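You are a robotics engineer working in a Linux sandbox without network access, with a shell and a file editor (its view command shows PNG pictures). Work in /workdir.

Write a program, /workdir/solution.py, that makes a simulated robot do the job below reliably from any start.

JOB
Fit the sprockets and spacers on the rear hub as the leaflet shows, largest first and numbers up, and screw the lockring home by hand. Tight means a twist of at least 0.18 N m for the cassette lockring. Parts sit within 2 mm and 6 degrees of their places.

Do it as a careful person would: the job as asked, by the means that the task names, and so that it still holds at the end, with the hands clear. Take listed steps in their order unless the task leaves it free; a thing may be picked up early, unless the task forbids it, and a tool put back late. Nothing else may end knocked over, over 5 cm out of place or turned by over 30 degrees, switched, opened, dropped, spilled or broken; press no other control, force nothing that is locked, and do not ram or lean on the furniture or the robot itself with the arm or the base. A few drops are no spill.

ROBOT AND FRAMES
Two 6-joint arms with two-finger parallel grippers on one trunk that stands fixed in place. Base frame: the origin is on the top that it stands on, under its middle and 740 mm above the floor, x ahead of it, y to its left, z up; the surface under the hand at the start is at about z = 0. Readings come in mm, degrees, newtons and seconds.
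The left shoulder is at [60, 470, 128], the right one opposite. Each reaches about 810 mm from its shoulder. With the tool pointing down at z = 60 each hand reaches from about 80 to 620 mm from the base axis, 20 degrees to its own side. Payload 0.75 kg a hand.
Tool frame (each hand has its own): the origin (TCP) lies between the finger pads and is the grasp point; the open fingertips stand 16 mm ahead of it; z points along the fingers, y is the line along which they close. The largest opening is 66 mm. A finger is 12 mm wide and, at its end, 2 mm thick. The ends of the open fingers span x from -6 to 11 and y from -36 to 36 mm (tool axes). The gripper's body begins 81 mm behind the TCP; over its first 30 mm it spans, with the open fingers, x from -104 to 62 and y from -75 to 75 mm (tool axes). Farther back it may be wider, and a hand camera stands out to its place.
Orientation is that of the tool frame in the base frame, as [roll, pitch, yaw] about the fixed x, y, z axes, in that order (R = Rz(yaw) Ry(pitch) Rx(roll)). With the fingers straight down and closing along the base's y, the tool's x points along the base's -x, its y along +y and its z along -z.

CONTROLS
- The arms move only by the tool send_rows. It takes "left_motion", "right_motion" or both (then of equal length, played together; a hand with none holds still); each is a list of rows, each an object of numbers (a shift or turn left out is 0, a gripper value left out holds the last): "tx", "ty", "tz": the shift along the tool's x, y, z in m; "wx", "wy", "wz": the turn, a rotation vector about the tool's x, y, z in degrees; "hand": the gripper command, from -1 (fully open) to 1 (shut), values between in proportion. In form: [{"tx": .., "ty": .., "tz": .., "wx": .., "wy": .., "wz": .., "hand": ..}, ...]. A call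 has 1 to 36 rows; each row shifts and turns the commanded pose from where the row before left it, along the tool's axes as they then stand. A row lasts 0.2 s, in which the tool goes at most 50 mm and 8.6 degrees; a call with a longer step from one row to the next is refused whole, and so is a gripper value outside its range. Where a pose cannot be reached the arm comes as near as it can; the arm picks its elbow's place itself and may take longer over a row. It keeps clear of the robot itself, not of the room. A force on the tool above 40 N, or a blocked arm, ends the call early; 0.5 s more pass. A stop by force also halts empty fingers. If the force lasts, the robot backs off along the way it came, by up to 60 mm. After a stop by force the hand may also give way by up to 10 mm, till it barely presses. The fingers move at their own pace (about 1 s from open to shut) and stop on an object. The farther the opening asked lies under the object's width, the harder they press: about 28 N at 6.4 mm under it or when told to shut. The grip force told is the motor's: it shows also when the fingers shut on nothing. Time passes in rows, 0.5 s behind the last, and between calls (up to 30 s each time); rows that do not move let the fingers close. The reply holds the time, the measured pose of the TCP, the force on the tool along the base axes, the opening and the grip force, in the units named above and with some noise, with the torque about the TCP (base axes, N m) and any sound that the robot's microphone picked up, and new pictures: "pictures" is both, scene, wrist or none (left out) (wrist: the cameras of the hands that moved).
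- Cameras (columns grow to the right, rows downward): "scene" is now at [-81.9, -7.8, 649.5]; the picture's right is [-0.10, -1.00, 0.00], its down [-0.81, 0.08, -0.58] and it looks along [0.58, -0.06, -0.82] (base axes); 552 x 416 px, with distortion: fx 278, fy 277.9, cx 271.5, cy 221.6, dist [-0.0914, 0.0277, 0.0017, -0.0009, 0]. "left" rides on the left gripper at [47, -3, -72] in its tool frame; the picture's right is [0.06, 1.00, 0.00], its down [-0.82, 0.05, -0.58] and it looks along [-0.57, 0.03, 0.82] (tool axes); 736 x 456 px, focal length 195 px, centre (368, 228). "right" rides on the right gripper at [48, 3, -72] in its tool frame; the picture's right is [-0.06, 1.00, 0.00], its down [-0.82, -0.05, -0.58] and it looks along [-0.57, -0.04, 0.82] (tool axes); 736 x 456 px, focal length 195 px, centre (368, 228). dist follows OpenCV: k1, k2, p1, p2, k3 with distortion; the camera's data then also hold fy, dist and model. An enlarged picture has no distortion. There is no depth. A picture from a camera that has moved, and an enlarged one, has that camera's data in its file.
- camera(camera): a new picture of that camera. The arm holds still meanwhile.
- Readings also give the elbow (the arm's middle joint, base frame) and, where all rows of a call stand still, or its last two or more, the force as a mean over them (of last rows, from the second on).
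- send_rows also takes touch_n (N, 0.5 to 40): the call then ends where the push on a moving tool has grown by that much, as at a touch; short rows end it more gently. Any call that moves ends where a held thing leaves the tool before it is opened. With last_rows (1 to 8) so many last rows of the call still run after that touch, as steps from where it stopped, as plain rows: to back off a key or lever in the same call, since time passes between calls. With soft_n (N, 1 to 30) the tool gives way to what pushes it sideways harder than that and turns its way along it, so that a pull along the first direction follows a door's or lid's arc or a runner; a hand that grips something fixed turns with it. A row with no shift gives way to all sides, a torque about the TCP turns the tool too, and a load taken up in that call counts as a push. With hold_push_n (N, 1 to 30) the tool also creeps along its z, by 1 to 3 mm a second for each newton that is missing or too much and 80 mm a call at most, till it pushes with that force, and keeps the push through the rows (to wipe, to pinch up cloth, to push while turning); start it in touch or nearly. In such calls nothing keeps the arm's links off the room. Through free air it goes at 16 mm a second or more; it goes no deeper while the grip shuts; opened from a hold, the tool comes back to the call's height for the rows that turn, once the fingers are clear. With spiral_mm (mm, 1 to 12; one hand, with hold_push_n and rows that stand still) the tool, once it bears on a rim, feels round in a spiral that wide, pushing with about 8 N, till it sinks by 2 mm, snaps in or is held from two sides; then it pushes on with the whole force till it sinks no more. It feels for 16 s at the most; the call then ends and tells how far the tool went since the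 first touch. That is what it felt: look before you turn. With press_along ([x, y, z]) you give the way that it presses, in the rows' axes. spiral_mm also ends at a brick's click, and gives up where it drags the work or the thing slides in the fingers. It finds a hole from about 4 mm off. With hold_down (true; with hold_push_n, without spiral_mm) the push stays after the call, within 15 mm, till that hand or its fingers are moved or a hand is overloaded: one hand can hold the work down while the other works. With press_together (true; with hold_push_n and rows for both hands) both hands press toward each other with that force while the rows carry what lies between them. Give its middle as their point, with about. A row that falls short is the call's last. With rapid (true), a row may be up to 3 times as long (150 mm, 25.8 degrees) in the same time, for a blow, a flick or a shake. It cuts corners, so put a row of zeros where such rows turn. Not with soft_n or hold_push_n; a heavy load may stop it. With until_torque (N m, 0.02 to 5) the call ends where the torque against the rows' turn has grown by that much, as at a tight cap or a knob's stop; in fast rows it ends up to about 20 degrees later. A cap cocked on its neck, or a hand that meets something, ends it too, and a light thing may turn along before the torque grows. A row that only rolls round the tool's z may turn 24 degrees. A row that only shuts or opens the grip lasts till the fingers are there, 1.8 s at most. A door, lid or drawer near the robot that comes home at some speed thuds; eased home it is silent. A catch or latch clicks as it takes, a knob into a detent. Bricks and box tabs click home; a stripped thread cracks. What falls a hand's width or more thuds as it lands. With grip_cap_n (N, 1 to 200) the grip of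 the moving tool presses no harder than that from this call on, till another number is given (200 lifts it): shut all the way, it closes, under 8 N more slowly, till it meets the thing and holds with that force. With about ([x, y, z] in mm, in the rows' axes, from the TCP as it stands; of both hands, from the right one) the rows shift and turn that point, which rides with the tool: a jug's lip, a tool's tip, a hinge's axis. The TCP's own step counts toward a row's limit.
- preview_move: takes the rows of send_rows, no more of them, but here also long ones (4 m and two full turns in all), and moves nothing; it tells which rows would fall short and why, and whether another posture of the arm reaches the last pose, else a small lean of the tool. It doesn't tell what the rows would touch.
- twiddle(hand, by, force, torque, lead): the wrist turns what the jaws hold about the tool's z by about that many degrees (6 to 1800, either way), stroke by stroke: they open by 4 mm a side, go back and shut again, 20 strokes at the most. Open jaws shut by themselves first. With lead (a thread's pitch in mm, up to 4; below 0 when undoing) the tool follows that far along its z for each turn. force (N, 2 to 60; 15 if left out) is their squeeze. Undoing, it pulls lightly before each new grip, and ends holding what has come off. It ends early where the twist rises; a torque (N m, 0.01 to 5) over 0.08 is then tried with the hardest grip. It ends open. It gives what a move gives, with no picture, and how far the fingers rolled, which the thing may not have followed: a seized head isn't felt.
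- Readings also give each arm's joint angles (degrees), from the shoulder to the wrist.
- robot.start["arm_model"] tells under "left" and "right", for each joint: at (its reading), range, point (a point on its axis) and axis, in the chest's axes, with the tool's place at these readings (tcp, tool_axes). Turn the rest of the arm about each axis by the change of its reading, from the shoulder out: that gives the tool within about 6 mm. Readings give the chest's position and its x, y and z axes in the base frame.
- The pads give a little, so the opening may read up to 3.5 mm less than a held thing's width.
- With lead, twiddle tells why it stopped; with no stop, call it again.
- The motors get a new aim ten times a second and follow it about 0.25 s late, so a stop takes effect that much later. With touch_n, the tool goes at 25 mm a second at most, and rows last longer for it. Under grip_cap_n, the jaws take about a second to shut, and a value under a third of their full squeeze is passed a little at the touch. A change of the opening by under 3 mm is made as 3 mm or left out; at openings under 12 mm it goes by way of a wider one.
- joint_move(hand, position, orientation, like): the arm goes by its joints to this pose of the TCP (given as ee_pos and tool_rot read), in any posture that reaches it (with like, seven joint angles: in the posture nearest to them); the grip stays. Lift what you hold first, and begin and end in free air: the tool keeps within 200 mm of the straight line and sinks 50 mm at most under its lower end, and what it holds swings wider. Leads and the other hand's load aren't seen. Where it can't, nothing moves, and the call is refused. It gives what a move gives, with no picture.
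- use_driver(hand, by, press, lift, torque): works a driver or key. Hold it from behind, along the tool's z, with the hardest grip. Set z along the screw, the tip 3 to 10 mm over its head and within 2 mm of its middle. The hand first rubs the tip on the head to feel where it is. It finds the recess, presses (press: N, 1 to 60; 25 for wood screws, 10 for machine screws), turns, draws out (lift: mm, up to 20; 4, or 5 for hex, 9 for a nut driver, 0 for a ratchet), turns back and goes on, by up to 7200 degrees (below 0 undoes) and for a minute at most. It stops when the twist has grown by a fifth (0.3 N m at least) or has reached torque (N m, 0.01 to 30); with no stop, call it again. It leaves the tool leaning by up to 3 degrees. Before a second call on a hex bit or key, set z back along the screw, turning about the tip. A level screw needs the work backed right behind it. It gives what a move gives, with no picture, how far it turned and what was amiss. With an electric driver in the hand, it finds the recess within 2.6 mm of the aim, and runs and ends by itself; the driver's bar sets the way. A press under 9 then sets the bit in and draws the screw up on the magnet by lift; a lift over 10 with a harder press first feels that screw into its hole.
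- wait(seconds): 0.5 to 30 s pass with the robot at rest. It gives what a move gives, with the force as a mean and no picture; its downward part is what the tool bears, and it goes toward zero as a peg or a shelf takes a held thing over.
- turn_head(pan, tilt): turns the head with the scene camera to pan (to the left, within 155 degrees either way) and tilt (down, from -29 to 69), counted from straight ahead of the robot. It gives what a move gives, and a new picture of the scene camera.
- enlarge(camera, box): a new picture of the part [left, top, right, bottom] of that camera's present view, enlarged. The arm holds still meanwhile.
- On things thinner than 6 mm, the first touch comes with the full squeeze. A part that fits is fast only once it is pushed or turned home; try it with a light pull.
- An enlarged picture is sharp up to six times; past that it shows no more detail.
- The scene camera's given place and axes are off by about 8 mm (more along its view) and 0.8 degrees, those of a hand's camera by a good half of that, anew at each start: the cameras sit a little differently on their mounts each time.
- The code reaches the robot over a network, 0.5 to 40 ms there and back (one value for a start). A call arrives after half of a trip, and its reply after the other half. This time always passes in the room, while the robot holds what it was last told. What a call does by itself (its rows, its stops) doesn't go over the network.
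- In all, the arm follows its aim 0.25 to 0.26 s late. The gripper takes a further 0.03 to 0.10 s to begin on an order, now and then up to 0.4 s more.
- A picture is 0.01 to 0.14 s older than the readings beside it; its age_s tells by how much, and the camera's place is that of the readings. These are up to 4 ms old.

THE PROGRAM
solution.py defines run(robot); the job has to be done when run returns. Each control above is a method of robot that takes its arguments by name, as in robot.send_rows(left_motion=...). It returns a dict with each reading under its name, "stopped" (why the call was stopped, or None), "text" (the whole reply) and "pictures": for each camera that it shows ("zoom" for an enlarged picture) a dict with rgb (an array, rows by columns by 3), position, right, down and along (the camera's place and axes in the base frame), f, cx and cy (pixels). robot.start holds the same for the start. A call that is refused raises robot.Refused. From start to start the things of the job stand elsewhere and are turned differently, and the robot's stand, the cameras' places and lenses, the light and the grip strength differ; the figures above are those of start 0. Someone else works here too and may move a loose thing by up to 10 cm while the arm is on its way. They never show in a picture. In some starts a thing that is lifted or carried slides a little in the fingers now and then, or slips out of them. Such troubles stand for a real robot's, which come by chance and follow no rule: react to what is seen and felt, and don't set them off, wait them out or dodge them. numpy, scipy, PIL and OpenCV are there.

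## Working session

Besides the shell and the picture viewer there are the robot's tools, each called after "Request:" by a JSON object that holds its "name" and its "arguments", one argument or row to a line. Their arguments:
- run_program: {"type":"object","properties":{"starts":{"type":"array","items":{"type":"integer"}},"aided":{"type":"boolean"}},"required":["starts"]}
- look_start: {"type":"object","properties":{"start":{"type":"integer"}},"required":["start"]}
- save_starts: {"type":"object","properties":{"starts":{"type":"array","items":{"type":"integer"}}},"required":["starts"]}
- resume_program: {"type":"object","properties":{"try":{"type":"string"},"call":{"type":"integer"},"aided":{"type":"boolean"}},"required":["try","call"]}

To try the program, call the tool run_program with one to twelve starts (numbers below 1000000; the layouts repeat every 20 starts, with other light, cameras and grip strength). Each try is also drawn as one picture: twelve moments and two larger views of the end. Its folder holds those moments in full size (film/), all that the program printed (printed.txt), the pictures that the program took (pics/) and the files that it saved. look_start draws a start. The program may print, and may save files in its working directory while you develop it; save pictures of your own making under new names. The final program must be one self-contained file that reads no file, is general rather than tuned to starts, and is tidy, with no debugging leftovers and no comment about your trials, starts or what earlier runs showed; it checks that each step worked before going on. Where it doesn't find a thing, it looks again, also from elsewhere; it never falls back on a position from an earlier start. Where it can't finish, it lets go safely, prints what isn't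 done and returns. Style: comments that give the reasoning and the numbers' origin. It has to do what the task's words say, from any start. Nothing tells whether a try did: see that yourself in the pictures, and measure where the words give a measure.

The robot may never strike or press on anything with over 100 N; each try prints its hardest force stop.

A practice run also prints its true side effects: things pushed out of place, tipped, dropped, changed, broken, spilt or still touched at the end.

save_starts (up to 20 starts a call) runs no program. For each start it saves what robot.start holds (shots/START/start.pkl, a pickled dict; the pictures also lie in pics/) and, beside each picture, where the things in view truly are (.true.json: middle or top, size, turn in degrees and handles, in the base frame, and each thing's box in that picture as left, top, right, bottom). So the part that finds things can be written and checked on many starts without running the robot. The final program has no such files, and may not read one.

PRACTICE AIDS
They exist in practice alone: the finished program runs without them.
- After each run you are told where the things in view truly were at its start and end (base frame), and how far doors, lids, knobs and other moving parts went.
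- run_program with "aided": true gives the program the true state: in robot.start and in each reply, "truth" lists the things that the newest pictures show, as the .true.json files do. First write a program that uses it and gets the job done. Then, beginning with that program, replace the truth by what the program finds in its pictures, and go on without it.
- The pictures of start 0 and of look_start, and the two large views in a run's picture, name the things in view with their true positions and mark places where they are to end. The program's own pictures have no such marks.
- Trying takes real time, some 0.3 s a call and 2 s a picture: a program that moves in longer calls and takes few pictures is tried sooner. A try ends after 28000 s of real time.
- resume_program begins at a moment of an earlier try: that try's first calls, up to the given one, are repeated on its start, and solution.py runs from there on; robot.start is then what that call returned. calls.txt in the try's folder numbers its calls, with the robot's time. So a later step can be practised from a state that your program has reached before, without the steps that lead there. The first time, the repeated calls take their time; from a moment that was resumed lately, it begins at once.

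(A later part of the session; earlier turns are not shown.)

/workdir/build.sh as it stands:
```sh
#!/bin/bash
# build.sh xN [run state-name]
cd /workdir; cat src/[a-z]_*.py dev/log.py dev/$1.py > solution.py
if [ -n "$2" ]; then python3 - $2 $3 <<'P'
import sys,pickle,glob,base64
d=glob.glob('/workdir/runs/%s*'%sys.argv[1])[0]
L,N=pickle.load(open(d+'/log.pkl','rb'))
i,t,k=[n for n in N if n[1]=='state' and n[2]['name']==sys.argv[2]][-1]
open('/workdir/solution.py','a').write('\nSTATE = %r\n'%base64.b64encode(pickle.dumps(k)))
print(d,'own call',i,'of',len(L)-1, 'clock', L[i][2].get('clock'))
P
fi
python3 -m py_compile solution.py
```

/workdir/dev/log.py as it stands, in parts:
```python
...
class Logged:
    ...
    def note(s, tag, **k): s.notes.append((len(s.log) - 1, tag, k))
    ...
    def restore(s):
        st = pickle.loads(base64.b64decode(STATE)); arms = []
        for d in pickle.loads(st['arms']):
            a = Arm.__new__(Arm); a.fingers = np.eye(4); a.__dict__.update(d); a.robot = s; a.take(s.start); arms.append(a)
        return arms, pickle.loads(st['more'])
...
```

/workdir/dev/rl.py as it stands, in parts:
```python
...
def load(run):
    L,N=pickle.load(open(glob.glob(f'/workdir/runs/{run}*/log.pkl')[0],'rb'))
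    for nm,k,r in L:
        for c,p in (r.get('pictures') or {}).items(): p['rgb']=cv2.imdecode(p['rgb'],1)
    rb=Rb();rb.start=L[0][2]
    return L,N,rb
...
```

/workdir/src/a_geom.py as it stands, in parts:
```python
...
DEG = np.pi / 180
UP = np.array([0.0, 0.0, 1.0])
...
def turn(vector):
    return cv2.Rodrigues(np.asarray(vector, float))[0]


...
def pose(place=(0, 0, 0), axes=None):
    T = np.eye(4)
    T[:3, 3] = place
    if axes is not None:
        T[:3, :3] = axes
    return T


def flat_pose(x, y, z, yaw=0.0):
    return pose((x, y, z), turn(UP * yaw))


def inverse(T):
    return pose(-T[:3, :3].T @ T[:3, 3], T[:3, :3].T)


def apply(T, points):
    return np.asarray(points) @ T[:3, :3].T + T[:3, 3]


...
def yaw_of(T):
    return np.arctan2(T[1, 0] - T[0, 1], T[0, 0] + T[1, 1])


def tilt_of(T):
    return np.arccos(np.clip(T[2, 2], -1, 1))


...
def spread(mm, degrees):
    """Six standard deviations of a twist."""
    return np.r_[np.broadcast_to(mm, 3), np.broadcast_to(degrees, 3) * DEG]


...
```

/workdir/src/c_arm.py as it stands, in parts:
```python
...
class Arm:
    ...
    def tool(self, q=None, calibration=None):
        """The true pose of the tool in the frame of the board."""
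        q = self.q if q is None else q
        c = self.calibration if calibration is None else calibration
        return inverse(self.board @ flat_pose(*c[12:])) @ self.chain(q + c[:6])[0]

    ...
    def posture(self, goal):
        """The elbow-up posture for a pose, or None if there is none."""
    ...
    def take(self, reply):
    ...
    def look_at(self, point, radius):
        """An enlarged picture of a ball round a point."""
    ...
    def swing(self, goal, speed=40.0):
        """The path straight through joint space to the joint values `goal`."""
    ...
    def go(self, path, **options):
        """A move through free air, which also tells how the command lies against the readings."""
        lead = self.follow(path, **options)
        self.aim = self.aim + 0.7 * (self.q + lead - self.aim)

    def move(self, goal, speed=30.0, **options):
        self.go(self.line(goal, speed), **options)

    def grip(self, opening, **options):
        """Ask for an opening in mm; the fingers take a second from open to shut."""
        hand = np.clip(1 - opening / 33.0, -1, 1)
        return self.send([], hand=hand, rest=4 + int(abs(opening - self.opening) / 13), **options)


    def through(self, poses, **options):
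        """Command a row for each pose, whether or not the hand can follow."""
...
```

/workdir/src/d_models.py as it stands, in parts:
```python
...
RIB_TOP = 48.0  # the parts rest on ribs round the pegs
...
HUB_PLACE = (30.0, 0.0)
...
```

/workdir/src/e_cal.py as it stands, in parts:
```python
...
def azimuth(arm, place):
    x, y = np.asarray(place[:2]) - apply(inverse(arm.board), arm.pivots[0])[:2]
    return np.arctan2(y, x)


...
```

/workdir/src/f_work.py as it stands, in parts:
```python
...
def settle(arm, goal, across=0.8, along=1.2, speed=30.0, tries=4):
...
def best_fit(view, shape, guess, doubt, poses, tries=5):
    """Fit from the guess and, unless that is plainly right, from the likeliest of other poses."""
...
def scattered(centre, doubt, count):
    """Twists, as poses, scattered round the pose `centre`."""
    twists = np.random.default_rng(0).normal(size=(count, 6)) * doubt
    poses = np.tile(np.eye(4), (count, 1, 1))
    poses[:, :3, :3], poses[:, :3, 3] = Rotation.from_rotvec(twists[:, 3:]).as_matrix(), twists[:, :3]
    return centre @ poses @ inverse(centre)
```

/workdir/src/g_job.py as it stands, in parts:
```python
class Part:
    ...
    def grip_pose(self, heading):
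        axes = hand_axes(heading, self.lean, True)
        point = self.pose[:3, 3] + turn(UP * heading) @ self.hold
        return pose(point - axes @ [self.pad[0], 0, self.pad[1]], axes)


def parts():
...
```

```bash
cd /workdir && cat dev/log.py dev/x7.py dev/x8.py dev/show.py dev/rl.py
```

```text
import pickle, time, traceback, base64
np.set_printoptions(precision=2, suppress=True, linewidth=170)
class Logged:
    def __init__(s, robot):
        s.r = robot; s.start = robot.start; s.Refused = robot.Refused; s.log = []; s.truth = {}; s.add('start', {}, robot.start); s.notes = []
    def add(s, name, k, r):
        r = dict(r)
        for t in r.get('truth') or []: s.truth[t['name'] + ('' if 'spacer' not in t['name'] else str(sum(1 for u in r['truth'][:r['truth'].index(t)] if 'spacer' in u['name'])))] = t
        if r.get('pictures'): r['pictures'] = {c: dict(p, rgb=cv2.imencode('.png', np.ascontiguousarray(p['rgb']))[1]) for c, p in r['pictures'].items()}
        s.log.append((name, k, r))
    def __getattr__(s, name):
        def f(**k):
            r = getattr(s.r, name)(**k); s.add(name, k, r); return r
        return f
    def note(s, tag, **k): s.notes.append((len(s.log) - 1, tag, k))
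    def keep(s, tag, arms, **k):
        s.note('state', name=tag, arms=pickle.dumps([{n: v for n, v in a.__dict__.items() if n not in ('robot', 'reply')} for a in arms]), more=pickle.dumps(k))
    def restore(s):
        st = pickle.loads(base64.b64decode(STATE)); arms = []
        for d in pickle.loads(st['arms']):
            a = Arm.__new__(Arm); a.fingers = np.eye(4); a.__dict__.update(d); a.robot = s; a.take(s.start); arms.append(a)
        return arms, pickle.loads(st['more'])
    def save(s): pickle.dump((s.log, s.notes), open('log.pkl', 'wb'))
def run(robot):
    r = Logged(robot)
    try: experiment(r)
    except Exception: print(traceback.format_exc()[-1500:])
    finally: r.save()
def fmt(T): return '[%.2f %.2f %.2f | %.1f %.1f %.1f]' % (*T[:3, 3], *(turn_vector(T[:3, :3]) / DEG))
def held_fit(robot, a, part, held, tag):
    v = a.look_at((a.tool() @ held)[:3, 3], part.radius + 8); T = a.tool() @ held
    f = best_fit(v, part.shape, T, spread(3, 6), scattered(a.tool() @ pose((3, 0, 11)), spread((2, 1, 2), (6, 8, 3)), 6000) @ T)
    robot.note('fit', cam=v.camera, poses=[(part.name, f.pose)])
    print(' %-8s' % tag, fmt(f.pose), 'share %.2f' % f.share, 'open', a.opening, 'moved', twist_between(T, f.pose) / spread(1, 1))
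    if f.share < 0.5: raise Trouble('lost')
    return inverse(a.tool()) @ f.pose, v
def pick(robot, a, part, heading):
    G = part.grip_pose(heading); opening = min(66, part.width + 10)
    back = turn(UP * heading) @ [-4.0 * (part.name == '17'), 0, 0]
    a.go(a.swing(a.posture(raised(G, 140))), hand=1 - opening / 33)
    a.move(raised(G, 25))
    v = a.look_at(part.pose[:3, 3], part.radius + 10); f = locate(v, part.shape, part.pose, 4, (0,) if part.name == 'spacer' else (-6, -3, 0, 3, 6))
    print(' located', fmt(f.pose), f.found, '%.2f' % f.share); robot.note('fit', cam=v.camera, poses=[(part.name, f.pose)])
    part.pose = flat_pose(*f.pose[:2, 3], part.pose[2, 3], yaw_of(f.pose))
    G = part.grip_pose(heading)
    settle(a, pose(back) @ raised(G, 12), 0.7, 3)
    if part.name == '17': settle(a, pose(back) @ G, 1.0, 1.5, 10)
    settle(a, G, 1.0, 1.2, 10, 2)
    a.grip(0)
    held, v = held_fit(robot, a, part, inverse(a.tool()) @ part.pose, 'gripped')
    a.move(raised(a.tool(), 25), 10)
    a.move(raised(a.tool(), 105))
    return held_fit(robot, a, part, held, 'lifted')[0]
def thread(robot, a, part, held, hub):
    hd = azimuth(a, HUB_PLACE) + (40 if a.side == 'left' else -33) * DEG; F = flat_pose(0, 0, 0, hd)
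    if part.name == 'spacer':
        now = a.tool() @ held; held = held @ flat_pose(0, 0, 0, np.arctan2(*a.tool()[1::-1, 0]) - hd - yaw_of(now))
    def at(s, e, z, tilt): return hub @ F @ pose((s, e, z), turn((0, -tilt * DEG, 0))) @ inverse(F) @ inverse(held)
    def show(tag): print('  %-6s' % tag, fmt(inverse(hub @ F) @ a.tool() @ held @ F), a.force)
    def seg(A, B, n): return [at(*(np.array(A) + (np.array(B) - A) * (i + 1) / n)) for i in range(n)]
    a.move(at(-2.5, 0, 25, 9)); a.move(at(-2.5, 0, 9, 9), 10)
    held, v = held_fit(robot, a, part, held, 'hover')
    if part.name != 'cluster':
        g = find_hub(v, hub, 2.4); print('  hub', fmt(g.pose), '%.2f' % g.share)
    A, B, C, D, E = (-2.5, 0, 6, 9), (-2.5, 0, -3, 9), (0.7, 0, -4, 9), (0.7, 0, -4, 0), (0, 0, -part.enter - 1, 0)
    a.move(at(*A), 10); show('hover')
    a.through(seg(A, B, 5)); show('down')
    a.through(seg(B, C, 4)); show('slide')
    a.through(seg(C, D, 6)); show('level')
    a.through(seg(D, E, 3)); show('push')
    held, v = held_fit(robot, a, part, held, 'on')
    if (a.tool() @ held)[2, 3] > HUB_TOP - 2: raise Trouble('not on')
    a.grip(min(66, part.width + 8))
    T = a.tool()
    if part.name == '17': T = pose(turn(UP * hd) @ [-4.0, 0, 0]) @ T; a.move(T, 10)
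    a.move(raised(T, 25), 10)
    v = a.look_at(hub[:3, 3], part.radius + 12)
    g = find_hub(v, hub, 2.4); print('  hub', fmt(g.pose), '%.2f' % g.share)
    poses = np.array([flat_pose(*g.pose[:2, 3], z) for z in np.arange(part.seat - 1, 156, 1.0)])
    f = Fit([(v, part.shape[:2 if part.name == 'cluster' else 1])], poses[v.score(part.shape[:1], poses, 2).argmax()], spread((1, 1, 3), 3), (1, .7, .4, .4))
    print(' SEATED', fmt(f.pose), part.seat, '%.2f' % f.share); robot.note('fit', cam=v.camera, poses=[(part.name, f.pose), ('hub', g.pose)])
    a.move(raised(a.tool(), 25))
    if f.pose[2, 3] > part.seat + 3: raise Trouble('not seated')
    return flat_pose(*g.pose[:2, 3], HUB_TOP) if g.share > .4 else hub
def experiment(robot):
    if 'STATE' in globals(): (L, R), k = robot.restore()
    else:
        m, board = find_board(robot.start['pictures']['scene'], robot.start['pictures']['scene']['dist'])
        L, R = Arm(robot, 'left'), Arm(robot, 'right'); k = {}
        for a in (L, R): a.board = board; park(a, False)
        for a in (R, L): calibrate(a); park(a)
    for a in (L, R): a.take(robot.wait(seconds=0.5))
    P = parts(); hub = k.get('hub', flat_pose(*HUB_PLACE, HUB_TOP))
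    for part, peg in zip(P, [(45, 175), PEGS[0], PEGS[3], PEGS[1], PEGS[4], PEGS[2], PEGS[5], PEGS[6]]): part.pose = flat_pose(*peg, RIB_TOP)
    for i, part in list(enumerate(P))[k.get('i', 0):]:
        robot.keep('p%d' % i, (L, R), i=i, hub=hub)
        a = L if part.side == 'left' else R; print('==', part.name)
        heading = azimuth(a, HUB_PLACE) + (40 if a.side == 'left' else -33) * DEG
        if part.name == 'spacer': heading = -12 * DEG
        held = pick(robot, a, part, heading)
        robot.keep('h%d' % i, (L, R), i=i, hub=hub, held=held)
        hub = thread(robot, a, part, held, hub)
        if i < 7 and P[i + 1].side != part.side: park(a)
    park(R); robot.keep('stack', (L, R), hub=hub)
def held_fit(robot, a, part, held, tag):
    v = a.look_at((a.tool() @ held)[:3, 3], part.radius + 8); T = a.tool() @ held
    f = best_fit(v, part.shape, T, spread(3, 6), scattered(a.tool() @ pose((3, 0, 11)), spread((2, 1, 2), (6, 8, 3)), 6000) @ T)
    robot.note('fit', cam=v.camera, poses=[(part.name, f.pose)])
    print(' %-8s' % tag, fmt(f.pose), 'share %.2f' % f.share, 'open', a.opening, 'moved', twist_between(T, f.pose) / spread(1, 1))
    if f.share < 0.5: raise Trouble('lost')
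    return inverse(a.tool()) @ f.pose, v
def pick(robot, a, part, heading):
    G = part.grip_pose(heading); opening = min(66, part.width + 10)
    back = turn(UP * heading) @ [-4.0 * (part.name == '17'), 0, 0]
    a.go(a.swing(a.posture(raised(G, 140))), hand=1 - opening / 33)
    a.move(raised(G, 25))
    v = a.look_at(part.pose[:3, 3], part.radius + 10); f = locate(v, part.shape, part.pose, 4, (0,) if part.name == 'spacer' else (-6, -3, 0, 3, 6))
    print(' located', fmt(f.pose), f.found, '%.2f' % f.share); robot.note('fit', cam=v.camera, poses=[(part.name, f.pose)])
    part.pose = flat_pose(*f.pose[:2, 3], part.pose[2, 3], yaw_of(f.pose))
    G = part.grip_pose(heading)
    settle(a, pose(back) @ raised(G, 12), 0.7, 3)
    if part.name == '17': settle(a, pose(back) @ G, 1.0, 1.5, 10)
    settle(a, G, 1.0, 1.2, 10, 2)
    a.grip(0)
    held, v = held_fit(robot, a, part, inverse(a.tool()) @ part.pose, 'gripped')
    a.move(raised(a.tool(), 25), 10)
    a.move(raised(a.tool(), 105))
    return held_fit(robot, a, part, held, 'lifted')[0]
def thread(robot, a, part, held, hub):
    hd = azimuth(a, HUB_PLACE) + (40 if a.side == 'left' else -33) * DEG; F = flat_pose(0, 0, 0, hd)
    if part.name == 'spacer':
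        now = a.tool() @ held; held = held @ flat_pose(0, 0, 0, np.arctan2(*a.tool()[1::-1, 0]) - hd - yaw_of(now))
    def at(s, e, z, tilt): return hub @ F @ pose((s, e, z), turn((0, -tilt * DEG, 0))) @ inverse(F) @ inverse(held)
    def show(tag): print('  %-6s' % tag, fmt(inverse(hub @ F) @ a.tool() @ held @ F), a.force)
    def seg(A, B, n): return [at(*(np.array(A) + (np.array(B) - A) * (i + 1) / n)) for i in range(n)]
    a.move(at(-2.5, 0, 25, 9)); a.move(at(-2.5, 0, 9, 9), 10)
    held, v = held_fit(robot, a, part, held, 'hover')
    if part.name != 'cluster':
        g = find_hub(v, hub, 2.4); print('  hub', fmt(g.pose), '%.2f' % g.share)
    A, B, C, D, E = (-2.5, 0, 6, 9), (-2.5, 0, -3, 9), (0.7, 0, -4, 9), (0.7, 0, -4, 0), (0, 0, -part.enter - 1, 0)
    a.move(at(*A), 10); show('hover')
    a.through(seg(A, B, 5)); show('down')
    a.through(seg(B, C, 4)); show('slide')
    a.through(seg(C, D, 6)); show('level')
    a.through(seg(D, E, 3)); show('push')
    held, v = held_fit(robot, a, part, held, 'on')
    if (a.tool() @ held)[2, 3] > HUB_TOP - 2: raise Trouble('not on')
    a.grip(min(66, part.width + 8))
    T = a.tool()
    if part.name == '17': T = pose(turn(UP * hd) @ [-4.0, 0, 0]) @ T; a.move(T, 10)
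    a.move(raised(T, 25), 10)
    v = a.look_at(hub[:3, 3], part.radius + 12)
    g = find_hub(v, hub, 2.4); print('  hub', fmt(g.pose), '%.2f' % g.share)
    poses = np.array([flat_pose(*g.pose[:2, 3], z) for z in np.arange(part.seat - 1, 156, 1.0)])
    f = Fit([(v, part.shape[:2 if part.name == 'cluster' else 1])], poses[v.score(part.shape[:1], poses, 2).argmax()], spread((1, 1, 3), 3), (1, .7, .4, .4))
    print(' SEATED', fmt(f.pose), part.seat, '%.2f' % f.share); robot.note('fit', cam=v.camera, poses=[(part.name, f.pose), ('hub', g.pose)])
    a.move(raised(a.tool(), 25))
    if f.pose[2, 3] > part.seat + 3: raise Trouble('not seated')
    return flat_pose(*g.pose[:2, 3], HUB_TOP) if g.share > .4 else hub
def experiment(robot):
    (L, R), k = robot.restore(); a = R
    a.take(robot.wait(seconds=0.5))
    part = parts()[2]; part.pose = flat_pose(60.4, -215.2, RIB_TOP)
    heading = azimuth(a, HUB_PLACE) - 33 * DEG; F = flat_pose(60.4, -215.2, 48, heading)
    def show(tag): print('  %-7s' % tag, apply(inverse(F) @ a.tool(), [(px, 0, pz), (8.3, 0, 16), (-1.7, 0, 16)]).ravel(), a.force, a.opening, a.reply['right_gripper_force'])
    def seen():
        v = a.look_at(part.pose[:3, 3], 45); f = best_fit(v, part.shape, part.pose, spread(3, 6), scattered(part.pose, spread(2, 3), 1000) @ part.pose)
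        robot.note('fit', cam=v.camera, poses=[('17', f.pose)]); print('     disc', fmt(inverse(F) @ f.pose @ flat_pose(0, 0, 0, heading)), '%.2f' % f.share)
    first = True
    for lean, depth, dd in ((14, 14, 5), (14, 9, 7), (25, 11, 6), (14, 5, 9)):
        print('TEST', lean, depth)
        pz = 16 - depth; px = 8.3 + depth * 0.2
        part.lean = lean * DEG; part.pad = (px, pz)
        def G(d, z=1): part.hold = np.array([-d, 0, z]); return part.grip_pose(heading)
        if first: a.go(a.swing(a.posture(G(19, 140)))); first = False
        a.move(G(19, 30)); settle(a, G(19, depth + 10), .7, 3); settle(a, G(19), 1, 1.5, 10, 2); show('down')
        a.through([G(d) for d in np.linspace(18, dd, 8)]); show('pressed'); seen()
        a.grip(0); show('shut'); seen()
        T = a.tool()
        a.through([pose(F[:3, :3] @ [-s, 0, 0]) @ T for s in (0.7, 1.4)]); show('back'); seen()
        a.take(robot.wait(seconds=2)); show('waited')
        a.grip(66); a.through([G(d) for d in np.linspace(12, 19, 4)]); a.move(G(19, 30), 10)
exec(open('/workdir/dev/rl.py').read())
L,N,rb=load(sys.argv[1])
zs=[i for i,(nm,k,r) in enumerate(L) if 'zoom' in (r.get('pictures') or {})]
sel=eval('zs[%s]'%sys.argv[2]) if len(sys.argv)>2 else zs
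w=int(sys.argv[3]) if len(sys.argv)>3 else 500
ims=[]
SH=dict(SHAPES,hub=HUB)
for i in sel:
    for p in L[i][2]['pictures'].values():
        img=(255*(p['rgb']/255.)**.7).astype(np.uint8).copy()
        for j,t,k in N:
            if j==i and t=='fit':
                v=View(p,k['cam'])
                for nm,T in k['poses']: overlay(v,SH[nm],T,img,(255,0,255) if nm=='hub' else (0,255,0))
        cv2.putText(img,str(i),(5,30),0,1,(255,0,0),2);ims.append(img)
sheet(ims,cols=min(len(ims),max(1,1500//w)),w=w)
import pickle,time,sys,glob
exec(''.join(open(f).read() for f in sorted(glob.glob('/workdir/src/[a-z]_*.py'))))
np.set_printoptions(precision=2,suppress=True,linewidth=190)
class Rb: pass
def load(run):
    L,N=pickle.load(open(glob.glob(f'/workdir/runs/{run}*/log.pkl')[0],'rb'))
    for nm,k,r in L:
        for c,p in (r.get('pictures') or {}).items(): p['rgb']=cv2.imdecode(p['rgb'],1)
    rb=Rb();rb.start=L[0][2]
    return L,N,rb
def sheet(ims,cols=2,out='/tmp/a.png',w=736,gamma=1):
    ims=[cv2.resize((255*(np.clip(i,0,255)/255.)**gamma).astype(np.uint8),(w,w*456//736),interpolation=cv2.INTER_AREA) for i in ims]
    ims+=[ims[0]*0]*(-len(ims)%cols)
    cv2.imwrite(out,np.vstack([np.hstack(ims[j:j+cols]) for j in range(0,len(ims),cols)])[...,::-1])
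def overlay(v,shape,T,img=None,col=(0,255,0)):
    img=v.rgb.astype(np.uint8).copy() if img is None else img
    for e in shape:
        px,n,ok=v.trace(e.outline(apply(inverse(T),v.camera[:3,3])),e.along,T)
        for u in px[ok]: cv2.circle(img,(int(round(u[0]*16)),int(round(u[1]*16))),14,col,-1,cv2.LINE_AA,4)
    return img
```

```bash
cd /workdir && ls runs start0 start0/pics shots/0 shots/0/pics && cat shots/0/pics/000_scene.true.json | head -c 5000; cat runs/019*/printed.txt | head -60
```

```text
runs:
002_start1
003_start0
004_start0
005_start0
006_start2
006_start9
007_start3
007_start9
008_start3
009_start0
009_start4
010_start0
010_start4
011_start0
011_start4
012_start0
012_start4
013_start4
014_start4
015_start4
016_start4
017_start0
017_start4
018_start0
018_start4
019_start0

shots/0:
pics
start.pkl

shots/0/pics:
000_left.json
000_left.png
000_left.true.json
000_right.json
000_right.png
000_right.true.json
000_scene.json
000_scene.png
000_scene.true.json

start0:
pics

start0/pics:
000_left.json
000_left.png
000_right.json
000_right.png
000_scene.json
000_scene.png
{"time_s": 0.0, "things": [{"name": "sprocket cluster", "centre": [385.0, 195.0, 54.0], "size": [115.0, 115.0, 12.0], "yaw": -90.0, "tilt": 0, "foot_top_z": [48.0, 60.0], "box": [160, 201, 203, 236]}, {"name": "spacer ring", "centre": [260.0, 245.0, 50.0], "size": [42.0, 42.0, 3.0], "yaw": -90.0, "tilt": 0, "foot_top_z": [48.0, 51.0], "box": [149, 252, 166, 268]}, {"name": "seventeen-tooth sprocket", "centre": [400.0, -195.0, 49.0], "size": [71.0, 71.0, 2.0], "yaw": -90.0, "tilt": 0, "foot_top_z": [48.0, 50.0], "box": [309, 194, 334, 213]}, {"name": "spacer ring", "centre": [260.0, 177.0, 50.0], "size": [42.0, 42.0, 3.0], "yaw": -90.0, "tilt": 0, "foot_top_z": [48.0, 51.0], "box": [175, 250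, 193, 265]}, {"name": "fifteen-tooth sprocket", "centre": [275.0, -95.0, 49.0], "size": [63.0, 63.0, 2.0], "yaw": -90.0, "tilt": 0, "foot_top_z": [48.0, 50.0], "box": [280, 233, 305, 255]}, {"name": "spacer ring", "centre": [260.0, 109.0, 50.0], "size": [42.0, 42.0, 3.0], "yaw": -90.0, "tilt": 0, "foot_top_z": [48.0, 51.0], "box": [203, 248, 220, 263]}, {"name": "thirteen-tooth sprocket", "centre": [395.0, -90.0, 49.0], "size": [55.0, 55.0, 2.0], "yaw": -90.0, "tilt": 0, "foot_top_z": [48.0, 50.0], "box": [274, 199, 295, 215]}, {"name": "collared sprocket", "centre": [275.0, -190.0, 51.0], "size": [47.0, 47.0, 5.0], "yaw": -90.0, "tilt": 0, "foot_top_z": [48.0, 53.0], "box": [320, 232, 339, 248]}, {"name": "cassette lockring", "centre": [258.0, 20.0, 37.0], "size": [39.0, 39.0, 14.0], "yaw": -90.0, "tilt": 0, "foot_top_z": [30.0, 44.0], "box": [240, 248, 256, 263]}, {"name": "rear hub", "centre": [370.0, 20.0, 92.0], "size": [100.0, 80.0, 123.0], "yaw": -90.0, "tilt": 0, "foot_top_z": [30.0, 153.0], "box": [228, 186, 265, 234]}, {"name": "cassette work board", "centre": [340.0, 20.0, 26.0], "size": [540.0, 260.0, 52.0], "yaw": -90.0, "tilt": 0, "foot_top_z": [0.0, 52.0], "box": [139, 188, 356, 288]}, {"name": "cassette leaflet", "centre": [609.0, 77.0, 133.0], "size": [420.0, 193.0, 265.0], "yaw": -84.0, "tilt": 0, "foot_top_z": [0.0, 265.0], "box": [143, 80, 295, 201]}]}TEST 14 14
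  down    [-18.54   0.84   1.54 -17.89   0.88 -12.72 -27.6    0.84 -15.12] [0.8 0.9 2.6] 66.1 0.1
  pressed [ -6.91   0.69   0.69  -6.33   0.69 -13.58 -16.05   0.76 -15.94] [-6.  -4.2  2.4] 66.1 0.1
     disc [1.09 0.66 0.86 | -0.0 -0.3 1.2] 0.93
  shut    [ -6.64   0.56   0.79  -6.06   0.56 -13.48 -15.77   0.63 -15.84] [-5.6 -4.8  3.6] 64.7 27.8
     disc [1.19 0.54 0.90 | -0.1 -0.4 1.1] 0.93
  back    [ -6.82   0.46   0.75  -6.19   0.46 -13.51 -15.9    0.55 -15.9 ] [5.9 4.1 1.9] 64.7 27.5
     disc [0.90 0.65 0.84 | 0.0 -0.3 1.0] 0.93
  waited  [ -7.13   0.51   0.65  -6.5    0.51 -13.61 -16.21   0.58 -16.01] [6.  4.8 1.3] 65.0 27.9
TEST 14 9
  down    [-19.3    0.7    0.36 -18.84   0.71  -8.81 -28.54   0.69 -11.25] [1.9 1.6 3. ] 66.1 0.1
  pressed [ -9.26   0.53  -0.81  -8.85   0.52  -9.98 -18.56   0.56 -12.38] [-4.3 -3.5  0.8] 66.1 0.1
     disc [1.18 0.79 0.62 | -0.0 -0.3 2.6] 0.94
  shut    [-10.15   0.47  -1.27  -9.81   0.48 -10.45 -19.54   0.54 -12.77] [-6.9 -5.1  2.4] 63.3 25.3
     disc [1.48 -0.02 1.34 | -1.2 -0.5 4.7] 0.93
  back    [-11.14   0.67  -1.44 -10.78   0.7  -10.62 -20.5    0.83 -12.96] [ 4.7  3.3 -0.4] 62.7 24.6
     disc [1.53 0.45 1.44 | -1.9 -0.8 5.5] 0.95
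  waited  [-11.68   0.72  -1.55 -11.32   0.74 -10.72 -21.04   0.85 -13.06] [ 3.5  3.6 -0.7] 62.4 23.0
TEST 25 11
  down    [-18.16   1.39   1.47 -15.47   1.38  -9.42 -24.52   1.38 -13.67] [1.2 1.1 4.1] 66.1 0.1
  pressed [ -6.87  -0.07  -0.62  -4.2   -0.06 -11.51 -13.26  -0.09 -15.75] [-5.4 -4.5 -0.2] 66.1 0.1
     disc [1.59 0.33 0.96 | -0.1 -0.4 6.1] 0.94
  shut    [ -7.56   0.08  -0.77  -4.99   0.09 -11.69 -14.09   0.06 -15.85] [-6.7 -3.9  2.3] 64.1 24.3
     disc [1.47 -0.14 1.45 | -1.2 -0.3 7.2] 0.95
  back    [ -9.25  -0.18  -0.75  -6.66  -0.17 -11.66 -15.75  -0.24 -15.83] [ 3.9  2.5 -0.4] 61.9 24.2
     disc [1.43 0.03 3.09 | -2.6 0.1 8.3] 0.97
  waited  [ -9.47  -0.19  -0.75  -6.89  -0.18 -11.66 -15.97  -0.24 -15.83] [ 2.7  0.9 -0.9] 61.9 24.1
TEST 14 5
  down    [-19.53   0.05   0.97 -19.31   0.06  -4.12 -29.03   0.07  -6.5 ] [0.8 0.1 3. ] 66.1 0.1
  pressed [-10.99   0.36  -0.63 -10.77   0.37  -5.73 -20.49   0.4   -8.1 ] [-6.1 -4.8 -0.2] 66.1 0.0
     disc [1.36 0.52 0.83 | -0.1 -0.3 9.4] 0.94
  shut    [-10.59   0.32  -0.72 -10.37   0.33  -5.81 -20.08   0.36  -8.2 ] [-2.8 -1.1  2.9] 64.7 24.6
     disc [1.38 0.50 0.82 | -0.1 -0.3 9.5] 0.95
  back    [-10.72   0.28  -0.69 -10.46   0.3   -5.78 -20.16   0.33  -8.24] [5.3 5.1 0.8] 64.7 25.3
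     disc [1.37 0.55 0.77 | 0.1 -0.3 9.5] 0.95
  waited  [-11.09   0.2   -0.72 -10.84   0.22  -5.81 -20.53   0.24  -8.25] [3.1 2.2 0. ] 64.7 24.9
```

View /workdir/start0/pics/000_scene.png

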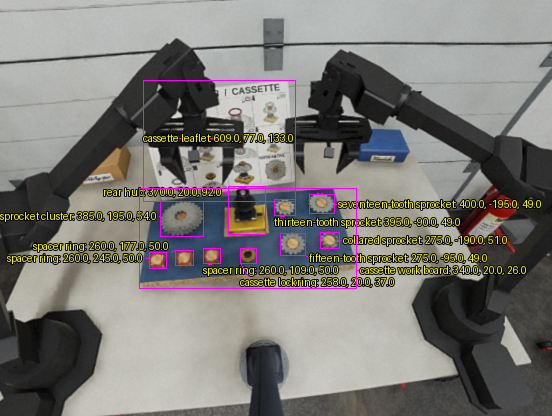

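```bash
cd /workdir && python3 - <<'P'
s=open('dev/x8.py').read()
s=s[:s.index('def experiment')]
open('dev/common.py','w').write(s)
open('dev/x9.py','w').write(s+'''
def experiment(robot):
    (L, R), k = robot.restore(); a = R
    a.take(robot.wait(seconds=0.5))
    part = parts()[2]; part.pose = flat_pose(60.4, -215.2, RIB_TOP)
    base = azimuth(a, HUB_PLACE) - 33 * DEG
    def seen():
        v = a.look_at(part.pose[:3, 3], 45); f = best_fit(v, part.shape, part.pose, spread(3, 6), scattered(part.pose, spread(2, 3), 1000) @ part.pose)
        robot.note('fit', cam=v.camera, poses=[('17', f.pose)]); return f
    first = True
    for depth, dd in ((14, 5), (6, 9)):
      for off in (0, 4, 8, 12, 16, 20, 24, 28):
        heading = base + off * DEG + yaw_of(part.pose) * (1 if depth == 14 else 1); F = flat_pose(0, 0, 0, heading)
        pz = 16 - depth; px = 8.3 + depth * 0.2
        part.lean = 12 * DEG; part.pad = (px, pz)
        def G(d, z=1): part.hold = np.array([-d, 0, z]); return part.grip_pose(heading)
        if first: a.go(a.swing(a.posture(G(19, 140)))); a.move(G(19, 30)); settle(a, G(19, depth + 10), .7, 3); first = False
        settle(a, G(19), 1, 1.5, 10, 2)
        a.through([G(d) for d in np.linspace(18, dd, 8)])
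        def rel():
            f = seen(); M = inverse(f.pose) @ a.tool(); p = apply(M, (px, 0, pz)); h = np.arctan2(M[1, 1], M[0, 1]) + np.pi / 2
            q = turn(UP * -h) @ p
            part.pose = flat_pose(*f.pose[:2, 3], RIB_TOP, yaw_of(f.pose))
            return 'h %.1f d %.1f e %.1f z %.1f tilt %.1f op %.1f |' % (h / DEG, -q[0], q[1], q[2], tilt_of(f.pose) / DEG, a.opening)
        s = rel(); a.grip(0); s += ' shut %.1f' % a.opening
        T = a.tool()
        for b in np.arange(1, 5, .6):
            a.through([pose(F[:3, :3] @ [-b, 0, 0]) @ T])
            moved = (T[:3, 3] - a.tool()[:3, 3]) @ F[:3, 0]
            if moved > 1.0: break
        s += ' back %.1f op %.1f' % (moved, a.opening)
        a.take(robot.wait(seconds=3)); print(depth, off, s, rel())
        a.grip(66); a.through([G(d) for d in np.linspace(12, 19, 4)])
''')
P
./build.sh x9 018_start0 p2
```

```text
/workdir/runs/018_start0 own call 83 of 93 clock 145.0
```

Request:
{"name": "resume_program", "arguments": {
  "try": "018_start0",
  "call": 83,
  "aided": true
}}

```text
start 0: the program ran to its end; ended at 190 s after 30 calls; force stops 0; side effects: none; picture: runs/020_start0/film.png
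truly, at the start (base frame, mm): sprocket cluster middle [385.0, 195.0, 54.0], turned -90.0 degrees; spacer ring middle [260.0, 245.0, 50.0], turned -90.0 degrees; seventeen-tooth sprocket middle [400.0, -195.0, 49.0], turned -90.0 degrees; spacer ring middle [260.0, 177.0, 50.0], turned -90.0 degrees; fifteen-tooth sprocket middle [275.0, -95.0, 49.0], turned -90.0 degrees; spacer ring middle [260.0, 109.0, 50.0], turned -90.0 degrees; thirteen-tooth sprocket middle [395.0, -90.0, 49.0], turned -90.0 degrees; collared sprocket middle [275.0, -190.0, 51.0], turned -90.0 degrees; cassette lockring middle [258.0, 20.0, 37.0], turned -90.0 degrees; rear hub middle [370.0, 20.0, 92.0], turned -90.0 degrees; cassette work board middle [340.0, 20.0, 26.0], turned -90.0 degrees; cassette leaflet middle [609.0, 77.0, 133.0], turned -84.0 degrees
truly, at the end (base frame, mm): sprocket cluster middle [370.0, 20.0, 128.0], turned -90.0 degrees; spacer ring middle [260.0, 245.0, 50.0], turned -90.0 degrees; seventeen-tooth sprocket middle [400.0, -195.0, 49.0], turned -89.0 degrees; spacer ring middle [260.0, 177.0, 50.0], turned -90.0 degrees; fifteen-tooth sprocket middle [275.0, -95.0, 49.0], turned -90.0 degrees; spacer ring middle [370.0, 20.0, 135.0], turned -94.0 degrees; thirteen-tooth sprocket middle [395.0, -90.0, 49.0], turned -90.0 degrees; collared sprocket middle [275.0, -190.0, 51.0], turned -90.0 degrees; cassette lockring middle [258.0, 20.0, 37.0], turned -90.0 degrees; rear hub middle [370.0, 20.0, 92.0], turned -90.0 degrees; cassette work board middle [340.0, 20.0, 26.0], turned -90.0 degrees; cassette leaflet middle [609.0, 77.0, 133.0], turned -84.0 degrees; spares tin middle [660.0, -465.0, 28.0], turned -96.0 degrees
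14 0 h 24.3 d 7.7 e -0.1 z -0.4 tilt 0.3 op 66.1 | shut 64.7 back 2.3 op 64.7 h 24.3 d 7.6 e -0.1 z -0.3 tilt 0.2 op 64.7 |
14 4 h 26.5 d 7.6 e 0.0 z -0.4 tilt 0.2 op 66.1 | shut 64.7 back 1.4 op 64.7 h 26.4 d 7.5 e -0.0 z -0.4 tilt 0.2 op 64.7 |
Traceback (most recent call last):
  File "solution.py", line 825, in run
    try: experiment(r)
         ~~~~~~~~~~^^^
  File "solution.py", line 901, in experiment
    settle(a, G(19), 1, 1.5, 10, 2)
    ~~~~~~^^^^^^^^^^^^^^^^^^^^^^^^^
  File "solution.py", line 745, in settle
    arm.move(goal, speed)
    ~~~~~~~~^^^^^^^^^^^^^
  File "solution.py", line 533, in move
    self.go(self.line(goal, speed), **options)
            ~~~~~~~~~^^^^^^^^^^^^^
  File "solution.py", line 514, in line
    raise Trouble("the %s arm cannot reach that far" % self.side)
<run_path>.Trouble: the right arm cannot reach that far
```

```bash
cd /workdir && cat > /tmp/t.py <<'P'
exec(open('/workdir/dev/rl.py').read())
L,N,rb=load('020')
print(rb.start['arm_model']['right']['range'])
for nm,k,r in L[-12:]: print(nm, r.get('right_joint angles'))
P
python3 /tmp/t.py; sed -i 's/for off in (0, 4, 8, 12, 16, 20, 24, 28)/for off in (-4, -8, -12, -16, -20, -24, -28)/; s/ + yaw_of(part.pose) \* (1 if depth == 14 else 1)//' dev/x9.py; ./build.sh x9 018_start0 p2
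```

```text
[[-175.0, 175.0], [-104.0, 70.0], [0.0, 0.0], [2.0, 178.0], [-175.0, 175.0], [-105.0, 126.0], [-175.0, 175.0]]
send_rows [39.0, 11.4, 0.0, 112.5, 0.0, 45.9, -172.3]
send_rows [38.7, 13.9, 0.0, 109.0, 0.0, 47.2, -172.8]
enlarge None
send_rows [38.6, 14.0, 0.0, 108.7, 0.1, 47.4, -172.4]
send_rows [38.6, 14.0, 0.0, 108.7, 0.1, 47.4, -172.5]
send_rows [38.6, 14.0, 0.0, 108.8, 0.1, 47.4, -172.4]
send_rows [38.6, 14.0, 0.0, 108.8, 0.1, 47.4, -172.4]
send_rows [38.6, 13.8, 0.0, 109.0, 0.1, 47.4, -172.4]
wait [38.6, 13.7, 0.0, 109.1, 0.1, 47.4, -172.4]
enlarge None
send_rows [38.8, 13.7, 0.0, 109.3, -0.3, 47.3, -171.8]
send_rows [39.0, 11.9, 0.0, 111.5, -0.3, 46.7, -172.0]
/workdir/runs/018_start0 own call 83 of 93 clock 145.0
```

Request:
{"name": "resume_program", "arguments": {
  "try": "018_start0",
  "call": 83
}}

```text
start 0: the program ran to its end; ended at 399 s after 165 calls; force stops 1, the hardest at 40 N; side effects: none; picture: runs/021_start0/film.png
truly, at the start (base frame, mm): sprocket cluster middle [385.0, 195.0, 54.0], turned -90.0 degrees; spacer ring middle [260.0, 245.0, 50.0], turned -90.0 degrees; seventeen-tooth sprocket middle [400.0, -195.0, 49.0], turned -90.0 degrees; spacer ring middle [260.0, 177.0, 50.0], turned -90.0 degrees; fifteen-tooth sprocket middle [275.0, -95.0, 49.0], turned -90.0 degrees; spacer ring middle [260.0, 109.0, 50.0], turned -90.0 degrees; thirteen-tooth sprocket middle [395.0, -90.0, 49.0], turned -90.0 degrees; collared sprocket middle [275.0, -190.0, 51.0], turned -90.0 degrees; cassette lockring middle [258.0, 20.0, 37.0], turned -90.0 degrees; rear hub middle [370.0, 20.0, 92.0], turned -90.0 degrees; cassette work board middle [340.0, 20.0, 26.0], turned -90.0 degrees; cassette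 leaflet middle [609.0, 77.0, 133.0], turned -84.0 degrees
truly, at the end (base frame, mm): sprocket cluster middle [371.0, 20.0, 128.0], turned -90.0 degrees; spacer ring middle [260.0, 245.0, 50.0], turned -90.0 degrees; seventeen-tooth sprocket middle [402.0, -194.0, 49.0], turned -39.0 degrees; spacer ring middle [260.0, 177.0, 50.0], turned -90.0 degrees; fifteen-tooth sprocket middle [276.0, -95.0, 49.0], turned -90.0 degrees; spacer ring middle [371.0, 20.0, 135.0], turned -94.0 degrees; thirteen-tooth sprocket middle [396.0, -89.0, 49.0], turned -90.0 degrees; collared sprocket middle [276.0, -190.0, 51.0], turned -90.0 degrees; cassette lockring middle [259.0, 20.0, 37.0], turned -90.0 degrees; rear hub middle [371.0, 20.0, 92.0], turned -90.0 degrees; cassette work board middle [341.0, 20.0, 26.0], turned -90.0 degrees; cassette leaflet middle [609.0, 77.0, 133.0], turned -84.0 degrees; spares tin middle [660.0, -465.0, 28.0], turned -96.0 degrees
14 -4 h 18.2 d 7.3 e -0.2 z -0.3 tilt 0.3 op 66.1 | shut 65.0 back 1.1 op 64.7 h 17.7 d 7.4 e -0.2 z -0.5 tilt 0.0 op 64.7 |
14 -8 h 6.7 d 8.9 e 0.2 z -0.5 tilt 0.3 op 66.1 | shut 63.8 back 1.0 op 63.6 h 4.2 d 9.2 e -0.1 z -0.9 tilt 0.7 op 63.6 |
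14 -12 h 10.1 d 7.5 e 0.1 z -0.3 tilt 0.4 op 66.1 | shut 65.0 back 2.1 op 64.7 h 11.4 d 8.3 e -0.3 z -0.8 tilt 0.7 op 64.1 |
14 -16 h -1.8 d 9.6 e 0.8 z -0.3 tilt 0.4 op 66.1 | shut 63.8 back 1.0 op 63.6 h -2.5 d 9.3 e -0.2 z -0.5 tilt 0.2 op 63.6 |
14 -20 h 3.8 d 8.5 e 0.4 z -0.2 tilt 0.4 op 66.1 | shut 64.4 back 1.4 op 63.8 h 4.5 d 8.9 e -0.3 z -0.8 tilt 0.9 op 63.6 |
14 -24 h -1.8 d 7.0 e -0.1 z -0.4 tilt 0.4 op 66.1 | shut 65.0 back 1.5 op 65.0 h -1.9 d 6.8 e -0.2 z -0.4 tilt 0.5 op 65.0 |
14 -28 h -4.2 d 8.1 e -0.3 z -0.2 tilt 0.4 op 66.1 | shut 63.8 back 1.3 op 63.3 h -6.9 d 9.5 e -0.1 z -1.0 tilt 0.9 op 63.3 |
6 -4 h 16.6 d 11.8 e -0.3 z -1.5 tilt 0.3 op 66.1 | shut 65.0 back 1.1 op 65.0 h 16.6 d 11.7 e -0.3 z -1.5 tilt 0.3 op 65.0 |
6 -8 h 11.7 d 11.9 e -0.2 z -1.4 tilt 0.4 op 66.1 | shut 63.8 back 1.1 op 62.7 h 13.1 d 14.6 e -0.2 z -1.7 tilt 0.3 op 62.2 |
6 -12 h 6.5 d 11.6 e -0.1 z -1.1 tilt 0.3 op 66.1 | shut 65.0 back 1.1 op 65.0 h 6.5 d 11.4 e -0.1 z -1.1 tilt 0.4 op 65.0 |
6 -16 h -0.1 d 11.8 e -0.2 z -0.9 tilt 0.3 op 66.1 | shut 64.7 back 1.4 op 63.3 h -0.4 d 13.7 e -0.2 z -1.3 tilt 0.5 op 63.0 |
6 -20 h -7.7 d 11.8 e -0.1 z 0.1 tilt 0.3 op 66.1 | shut 65.0 back 1.2 op 65.0 h -7.8 d 11.6 e -0.2 z 0.1 tilt 0.3 op 65.0 |
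6 -24 h -12.8 d 12.3 e -0.2 z 1.3 tilt 0.4 op 66.1 | shut 64.7 back 3.7 op 61.3 h -13.5 d 16.3 e -0.2 z 0.9 tilt 0.5 op 61.0 |
6 -28 h -18.7 d 11.9 e -0.1 z -1.3 tilt 0.4 op 66.1 | shut 64.4 back 11.7 op 46.2 h -23.5 d 25.5 e -0.5 z -3.4 tilt 5.2 op 46.2 |
```

```bash
cd /workdir && cat dev/common.py > dev/x10.py && cat >> dev/x10.py <<'P'
def experiment(robot):
    (L, R), k = robot.restore(); a = R
    a.take(robot.wait(seconds=0.5))
    part = parts()[2]; part.pose = flat_pose(60.4, -215.2, RIB_TOP)
    base = azimuth(a, HUB_PLACE) - 33 * DEG
    def seen():
        v = a.look_at(part.pose[:3, 3], 45); f = best_fit(v, part.shape, part.pose, spread(3, 6), scattered(part.pose, spread(2, 3), 1000) @ part.pose)
        robot.note('fit', cam=v.camera, poses=[('17', f.pose)]); return f
    first = True
    for lean, depth, dd in ((33, 18, 0), (33, 22, -2), (33, 25, -3)):
      for off in (0, -5, -10):
        heading = base + off * DEG; F = flat_pose(0, 0, 0, heading)
        pz = 16 - depth; px = -1.7 - depth * 0.355
        part.lean = lean * DEG; part.pad = (px, pz)
        def G(d, z=1): part.hold = np.array([d, 0, z]); return part.grip_pose(heading)
        if first: a.go(a.swing(a.posture(G(13, 140)))); a.move(G(13, 30)); settle(a, G(13, 20), .7, 3); first = False
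        settle(a, G(13), 1, 1.5, 10, 2)
        a.through([G(d) for d in np.linspace(12, dd, 8)])
        def rel():
            f = seen(); M = inverse(f.pose) @ a.tool(); p = apply(M, (px, 0, pz)); h = np.arctan2(M[1, 1], M[0, 1]) + np.pi / 2
            q = turn(UP * -h) @ p
            part.pose = flat_pose(*f.pose[:2, 3], RIB_TOP, yaw_of(f.pose))
            return 'h %.1f d %.1f e %.1f z %.1f tilt %.1f op %.1f F %.0f sh %.2f|' % (h / DEG, q[0], q[1], q[2], tilt_of(f.pose) / DEG, a.opening, a.force @ F[:3, 0], f.share)
        s = rel(); a.grip(0); s += ' shut %.1f' % a.opening
        T = a.tool()
        for b in np.arange(1, 5, .6):
            a.through([pose(F[:3, :3] @ [b, 0, 0]) @ T])
            moved = (a.tool()[:3, 3] - T[:3, 3]) @ F[:3, 0]
            if moved > 1.0: break
        s += ' back %.1f op %.1f' % (moved, a.opening)
        a.take(robot.wait(seconds=3)); print(depth, off, s, rel())
        a.grip(66); a.through([G(d) for d in np.linspace(5, 13, 4)])
P
./build.sh x10 018_start0 p2
```

```text
/workdir/runs/018_start0 own call 83 of 93 clock 145.0
```

Request:
{"name": "resume_program", "arguments": {
  "try": "018_start0",
  "call": 83
}}

```text
start 0: the program ran to its end; ended at 307 s after 103 calls; force stops 0; side effects: cs board is still touched; picture: runs/022_start0/film.png
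truly, at the start (base frame, mm): sprocket cluster middle [385.0, 195.0, 54.0], turned -90.0 degrees; spacer ring middle [260.0, 245.0, 50.0], turned -90.0 degrees; seventeen-tooth sprocket middle [400.0, -195.0, 49.0], turned -90.0 degrees; spacer ring middle [260.0, 177.0, 50.0], turned -90.0 degrees; fifteen-tooth sprocket middle [275.0, -95.0, 49.0], turned -90.0 degrees; spacer ring middle [260.0, 109.0, 50.0], turned -90.0 degrees; thirteen-tooth sprocket middle [395.0, -90.0, 49.0], turned -90.0 degrees; collared sprocket middle [275.0, -190.0, 51.0], turned -90.0 degrees; cassette lockring middle [258.0, 20.0, 37.0], turned -90.0 degrees; rear hub middle [370.0, 20.0, 92.0], turned -90.0 degrees; cassette work board middle [340.0, 20.0, 26.0], turned -90.0 degrees; cassette leaflet middle [609.0, 77.0, 133.0], turned -84.0 degrees
truly, at the end (base frame, mm): sprocket cluster middle [370.0, 20.0, 128.0], turned -90.0 degrees; spacer ring middle [260.0, 245.0, 50.0], turned -90.0 degrees; seventeen-tooth sprocket middle [401.0, -195.0, 49.0], turned -45.0 degrees; spacer ring middle [260.0, 177.0, 50.0], turned -90.0 degrees; fifteen-tooth sprocket middle [275.0, -95.0, 49.0], turned -90.0 degrees; spacer ring middle [370.0, 20.0, 135.0], turned -94.0 degrees; thirteen-tooth sprocket middle [395.0, -90.0, 49.0], turned -90.0 degrees; collared sprocket middle [275.0, -190.0, 51.0], turned -90.0 degrees; cassette lockring middle [258.0, 20.0, 37.0], turned -90.0 degrees; rear hub middle [370.0, 20.0, 92.0], turned -90.0 degrees; cassette work board middle [340.0, 20.0, 26.0], turned -90.0 degrees; cassette leaflet middle [609.0, 77.0, 133.0], turned -84.0 degrees; spares tin middle [660.0, -465.0, 28.0], turned -96.0 degrees
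18 0 h 23.4 d 5.3 e 0.0 z 1.9 tilt 1.1 op 66.1 F 10 sh 0.90| shut 65.2 back 1.9 op 65.2 h 23.3 d 5.1 e 0.0 z 1.9 tilt 1.5 op 65.2 F -2 sh 0.94|
18 -5 h 16.2 d 5.4 e -0.0 z 2.3 tilt 0.3 op 66.1 F 8 sh 0.93| shut 65.0 back 1.2 op 65.0 h 16.2 d 5.1 e -0.0 z 2.3 tilt 0.8 op 65.0 F -3 sh 0.91|
18 -10 h 2.6 d 5.3 e -0.0 z 1.6 tilt 1.2 op 66.1 F 9 sh 0.92| shut 65.0 back 1.4 op 65.0 h 2.5 d 5.2 e 0.0 z 1.7 tilt 1.2 op 65.0 F -3 sh 0.93|
22 0 h 18.7 d 2.7 e 0.1 z 4.2 tilt 1.5 op 66.1 F 8 sh 0.70| shut 65.0 back 1.7 op 65.0 h 18.6 d 2.5 e 0.1 z 4.3 tilt 1.7 op 65.0 F -4 sh 0.70|
22 -5 h 16.8 d 3.5 e -0.0 z 1.7 tilt 1.9 op 66.1 F 9 sh 0.70| shut 65.0 back 1.9 op 65.0 h 16.8 d 3.4 e 0.0 z 1.7 tilt 1.5 op 65.0 F -3 sh 0.66|
22 -10 h 5.0 d 4.0 e -0.1 z 2.3 tilt 0.5 op 66.1 F 9 sh 0.70| shut 65.0 back 1.7 op 65.0 h 5.0 d 3.9 e -0.1 z 2.3 tilt 0.6 op 65.0 F -2 sh 0.69|
25 0 h 20.1 d 1.3 e -0.3 z 2.7 tilt 1.1 op 66.1 F 7 sh 0.69| shut 64.7 back 1.7 op 64.7 h 20.1 d 1.3 e -0.1 z 2.8 tilt 0.6 op 64.7 F -4 sh 0.66|
25 -5 h 8.1 d 0.9 e -0.1 z 0.6 tilt 0.4 op 66.1 F 9 sh 0.67| shut 64.7 back 1.2 op 64.7 h 8.2 d 0.7 e -0.1 z 0.7 tilt 0.6 op 64.7 F -2 sh 0.66|
25 -10 h 11.2 d -0.4 e -0.2 z 1.1 tilt 0.3 op 66.1 F 7 sh 0.84| shut 65.0 back 1.1 op 65.0 h 11.1 d -0.5 e -0.2 z 1.1 tilt 0.3 op 65.0 F -4 sh 0.83|
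```

```bash
cd /workdir && python3 - <<'P'
import json
for s in range(20):
    t=json.load(open(f'shots/{s}/pics/000_scene.true.json'))['things']
    print(s,[(x['name'][:6],x['yaw']) for x in t if x['yaw']!=-90], len(t))
P
ls runs/022_start0 runs/022_start0/film; python3 - <<'P'
import cv2
i=cv2.imread('/workdir/runs/022_start0/film.png');print(i.shape)
P
```

```text
0 [('casset', -84.0)] 12
1 [('casset', -87.0)] 12
2 [('casset', -98.0)] 12
3 [('casset', -91.0)] 12
4 [('casset', -85.0)] 12
5 [('casset', -89.0)] 12
6 [('casset', -91.0)] 12
7 [('casset', -95.0)] 12
8 [('casset', -88.0)] 12
9 [('casset', -85.0)] 12
10 [('casset', -80.0)] 12
11 [('casset', -85.0)] 12
12 [('casset', -85.0)] 12
13 [('casset', -91.0)] 12
14 [('casset', -87.0)] 12
15 [('casset', -92.0)] 12
16 [('casset', -85.0)] 12
17 [('casset', -83.0), ('spares', -96.0)] 13
18 [('casset', -87.0)] 12
19 [('casset', -85.0)] 12
runs/022_start0:
calls.txt
film
film.png
log.pkl
pics
printed.txt
solution.py

runs/022_start0/film:
00_142s.png
01_151s.png
02_170s.png
03_180s.png
04_191s.png
05_202s.png
06_226s.png
07_240s.png
08_253s.png
09_269s.png
10_304s.png
11_307s.png
(1000, 1280, 3)
```

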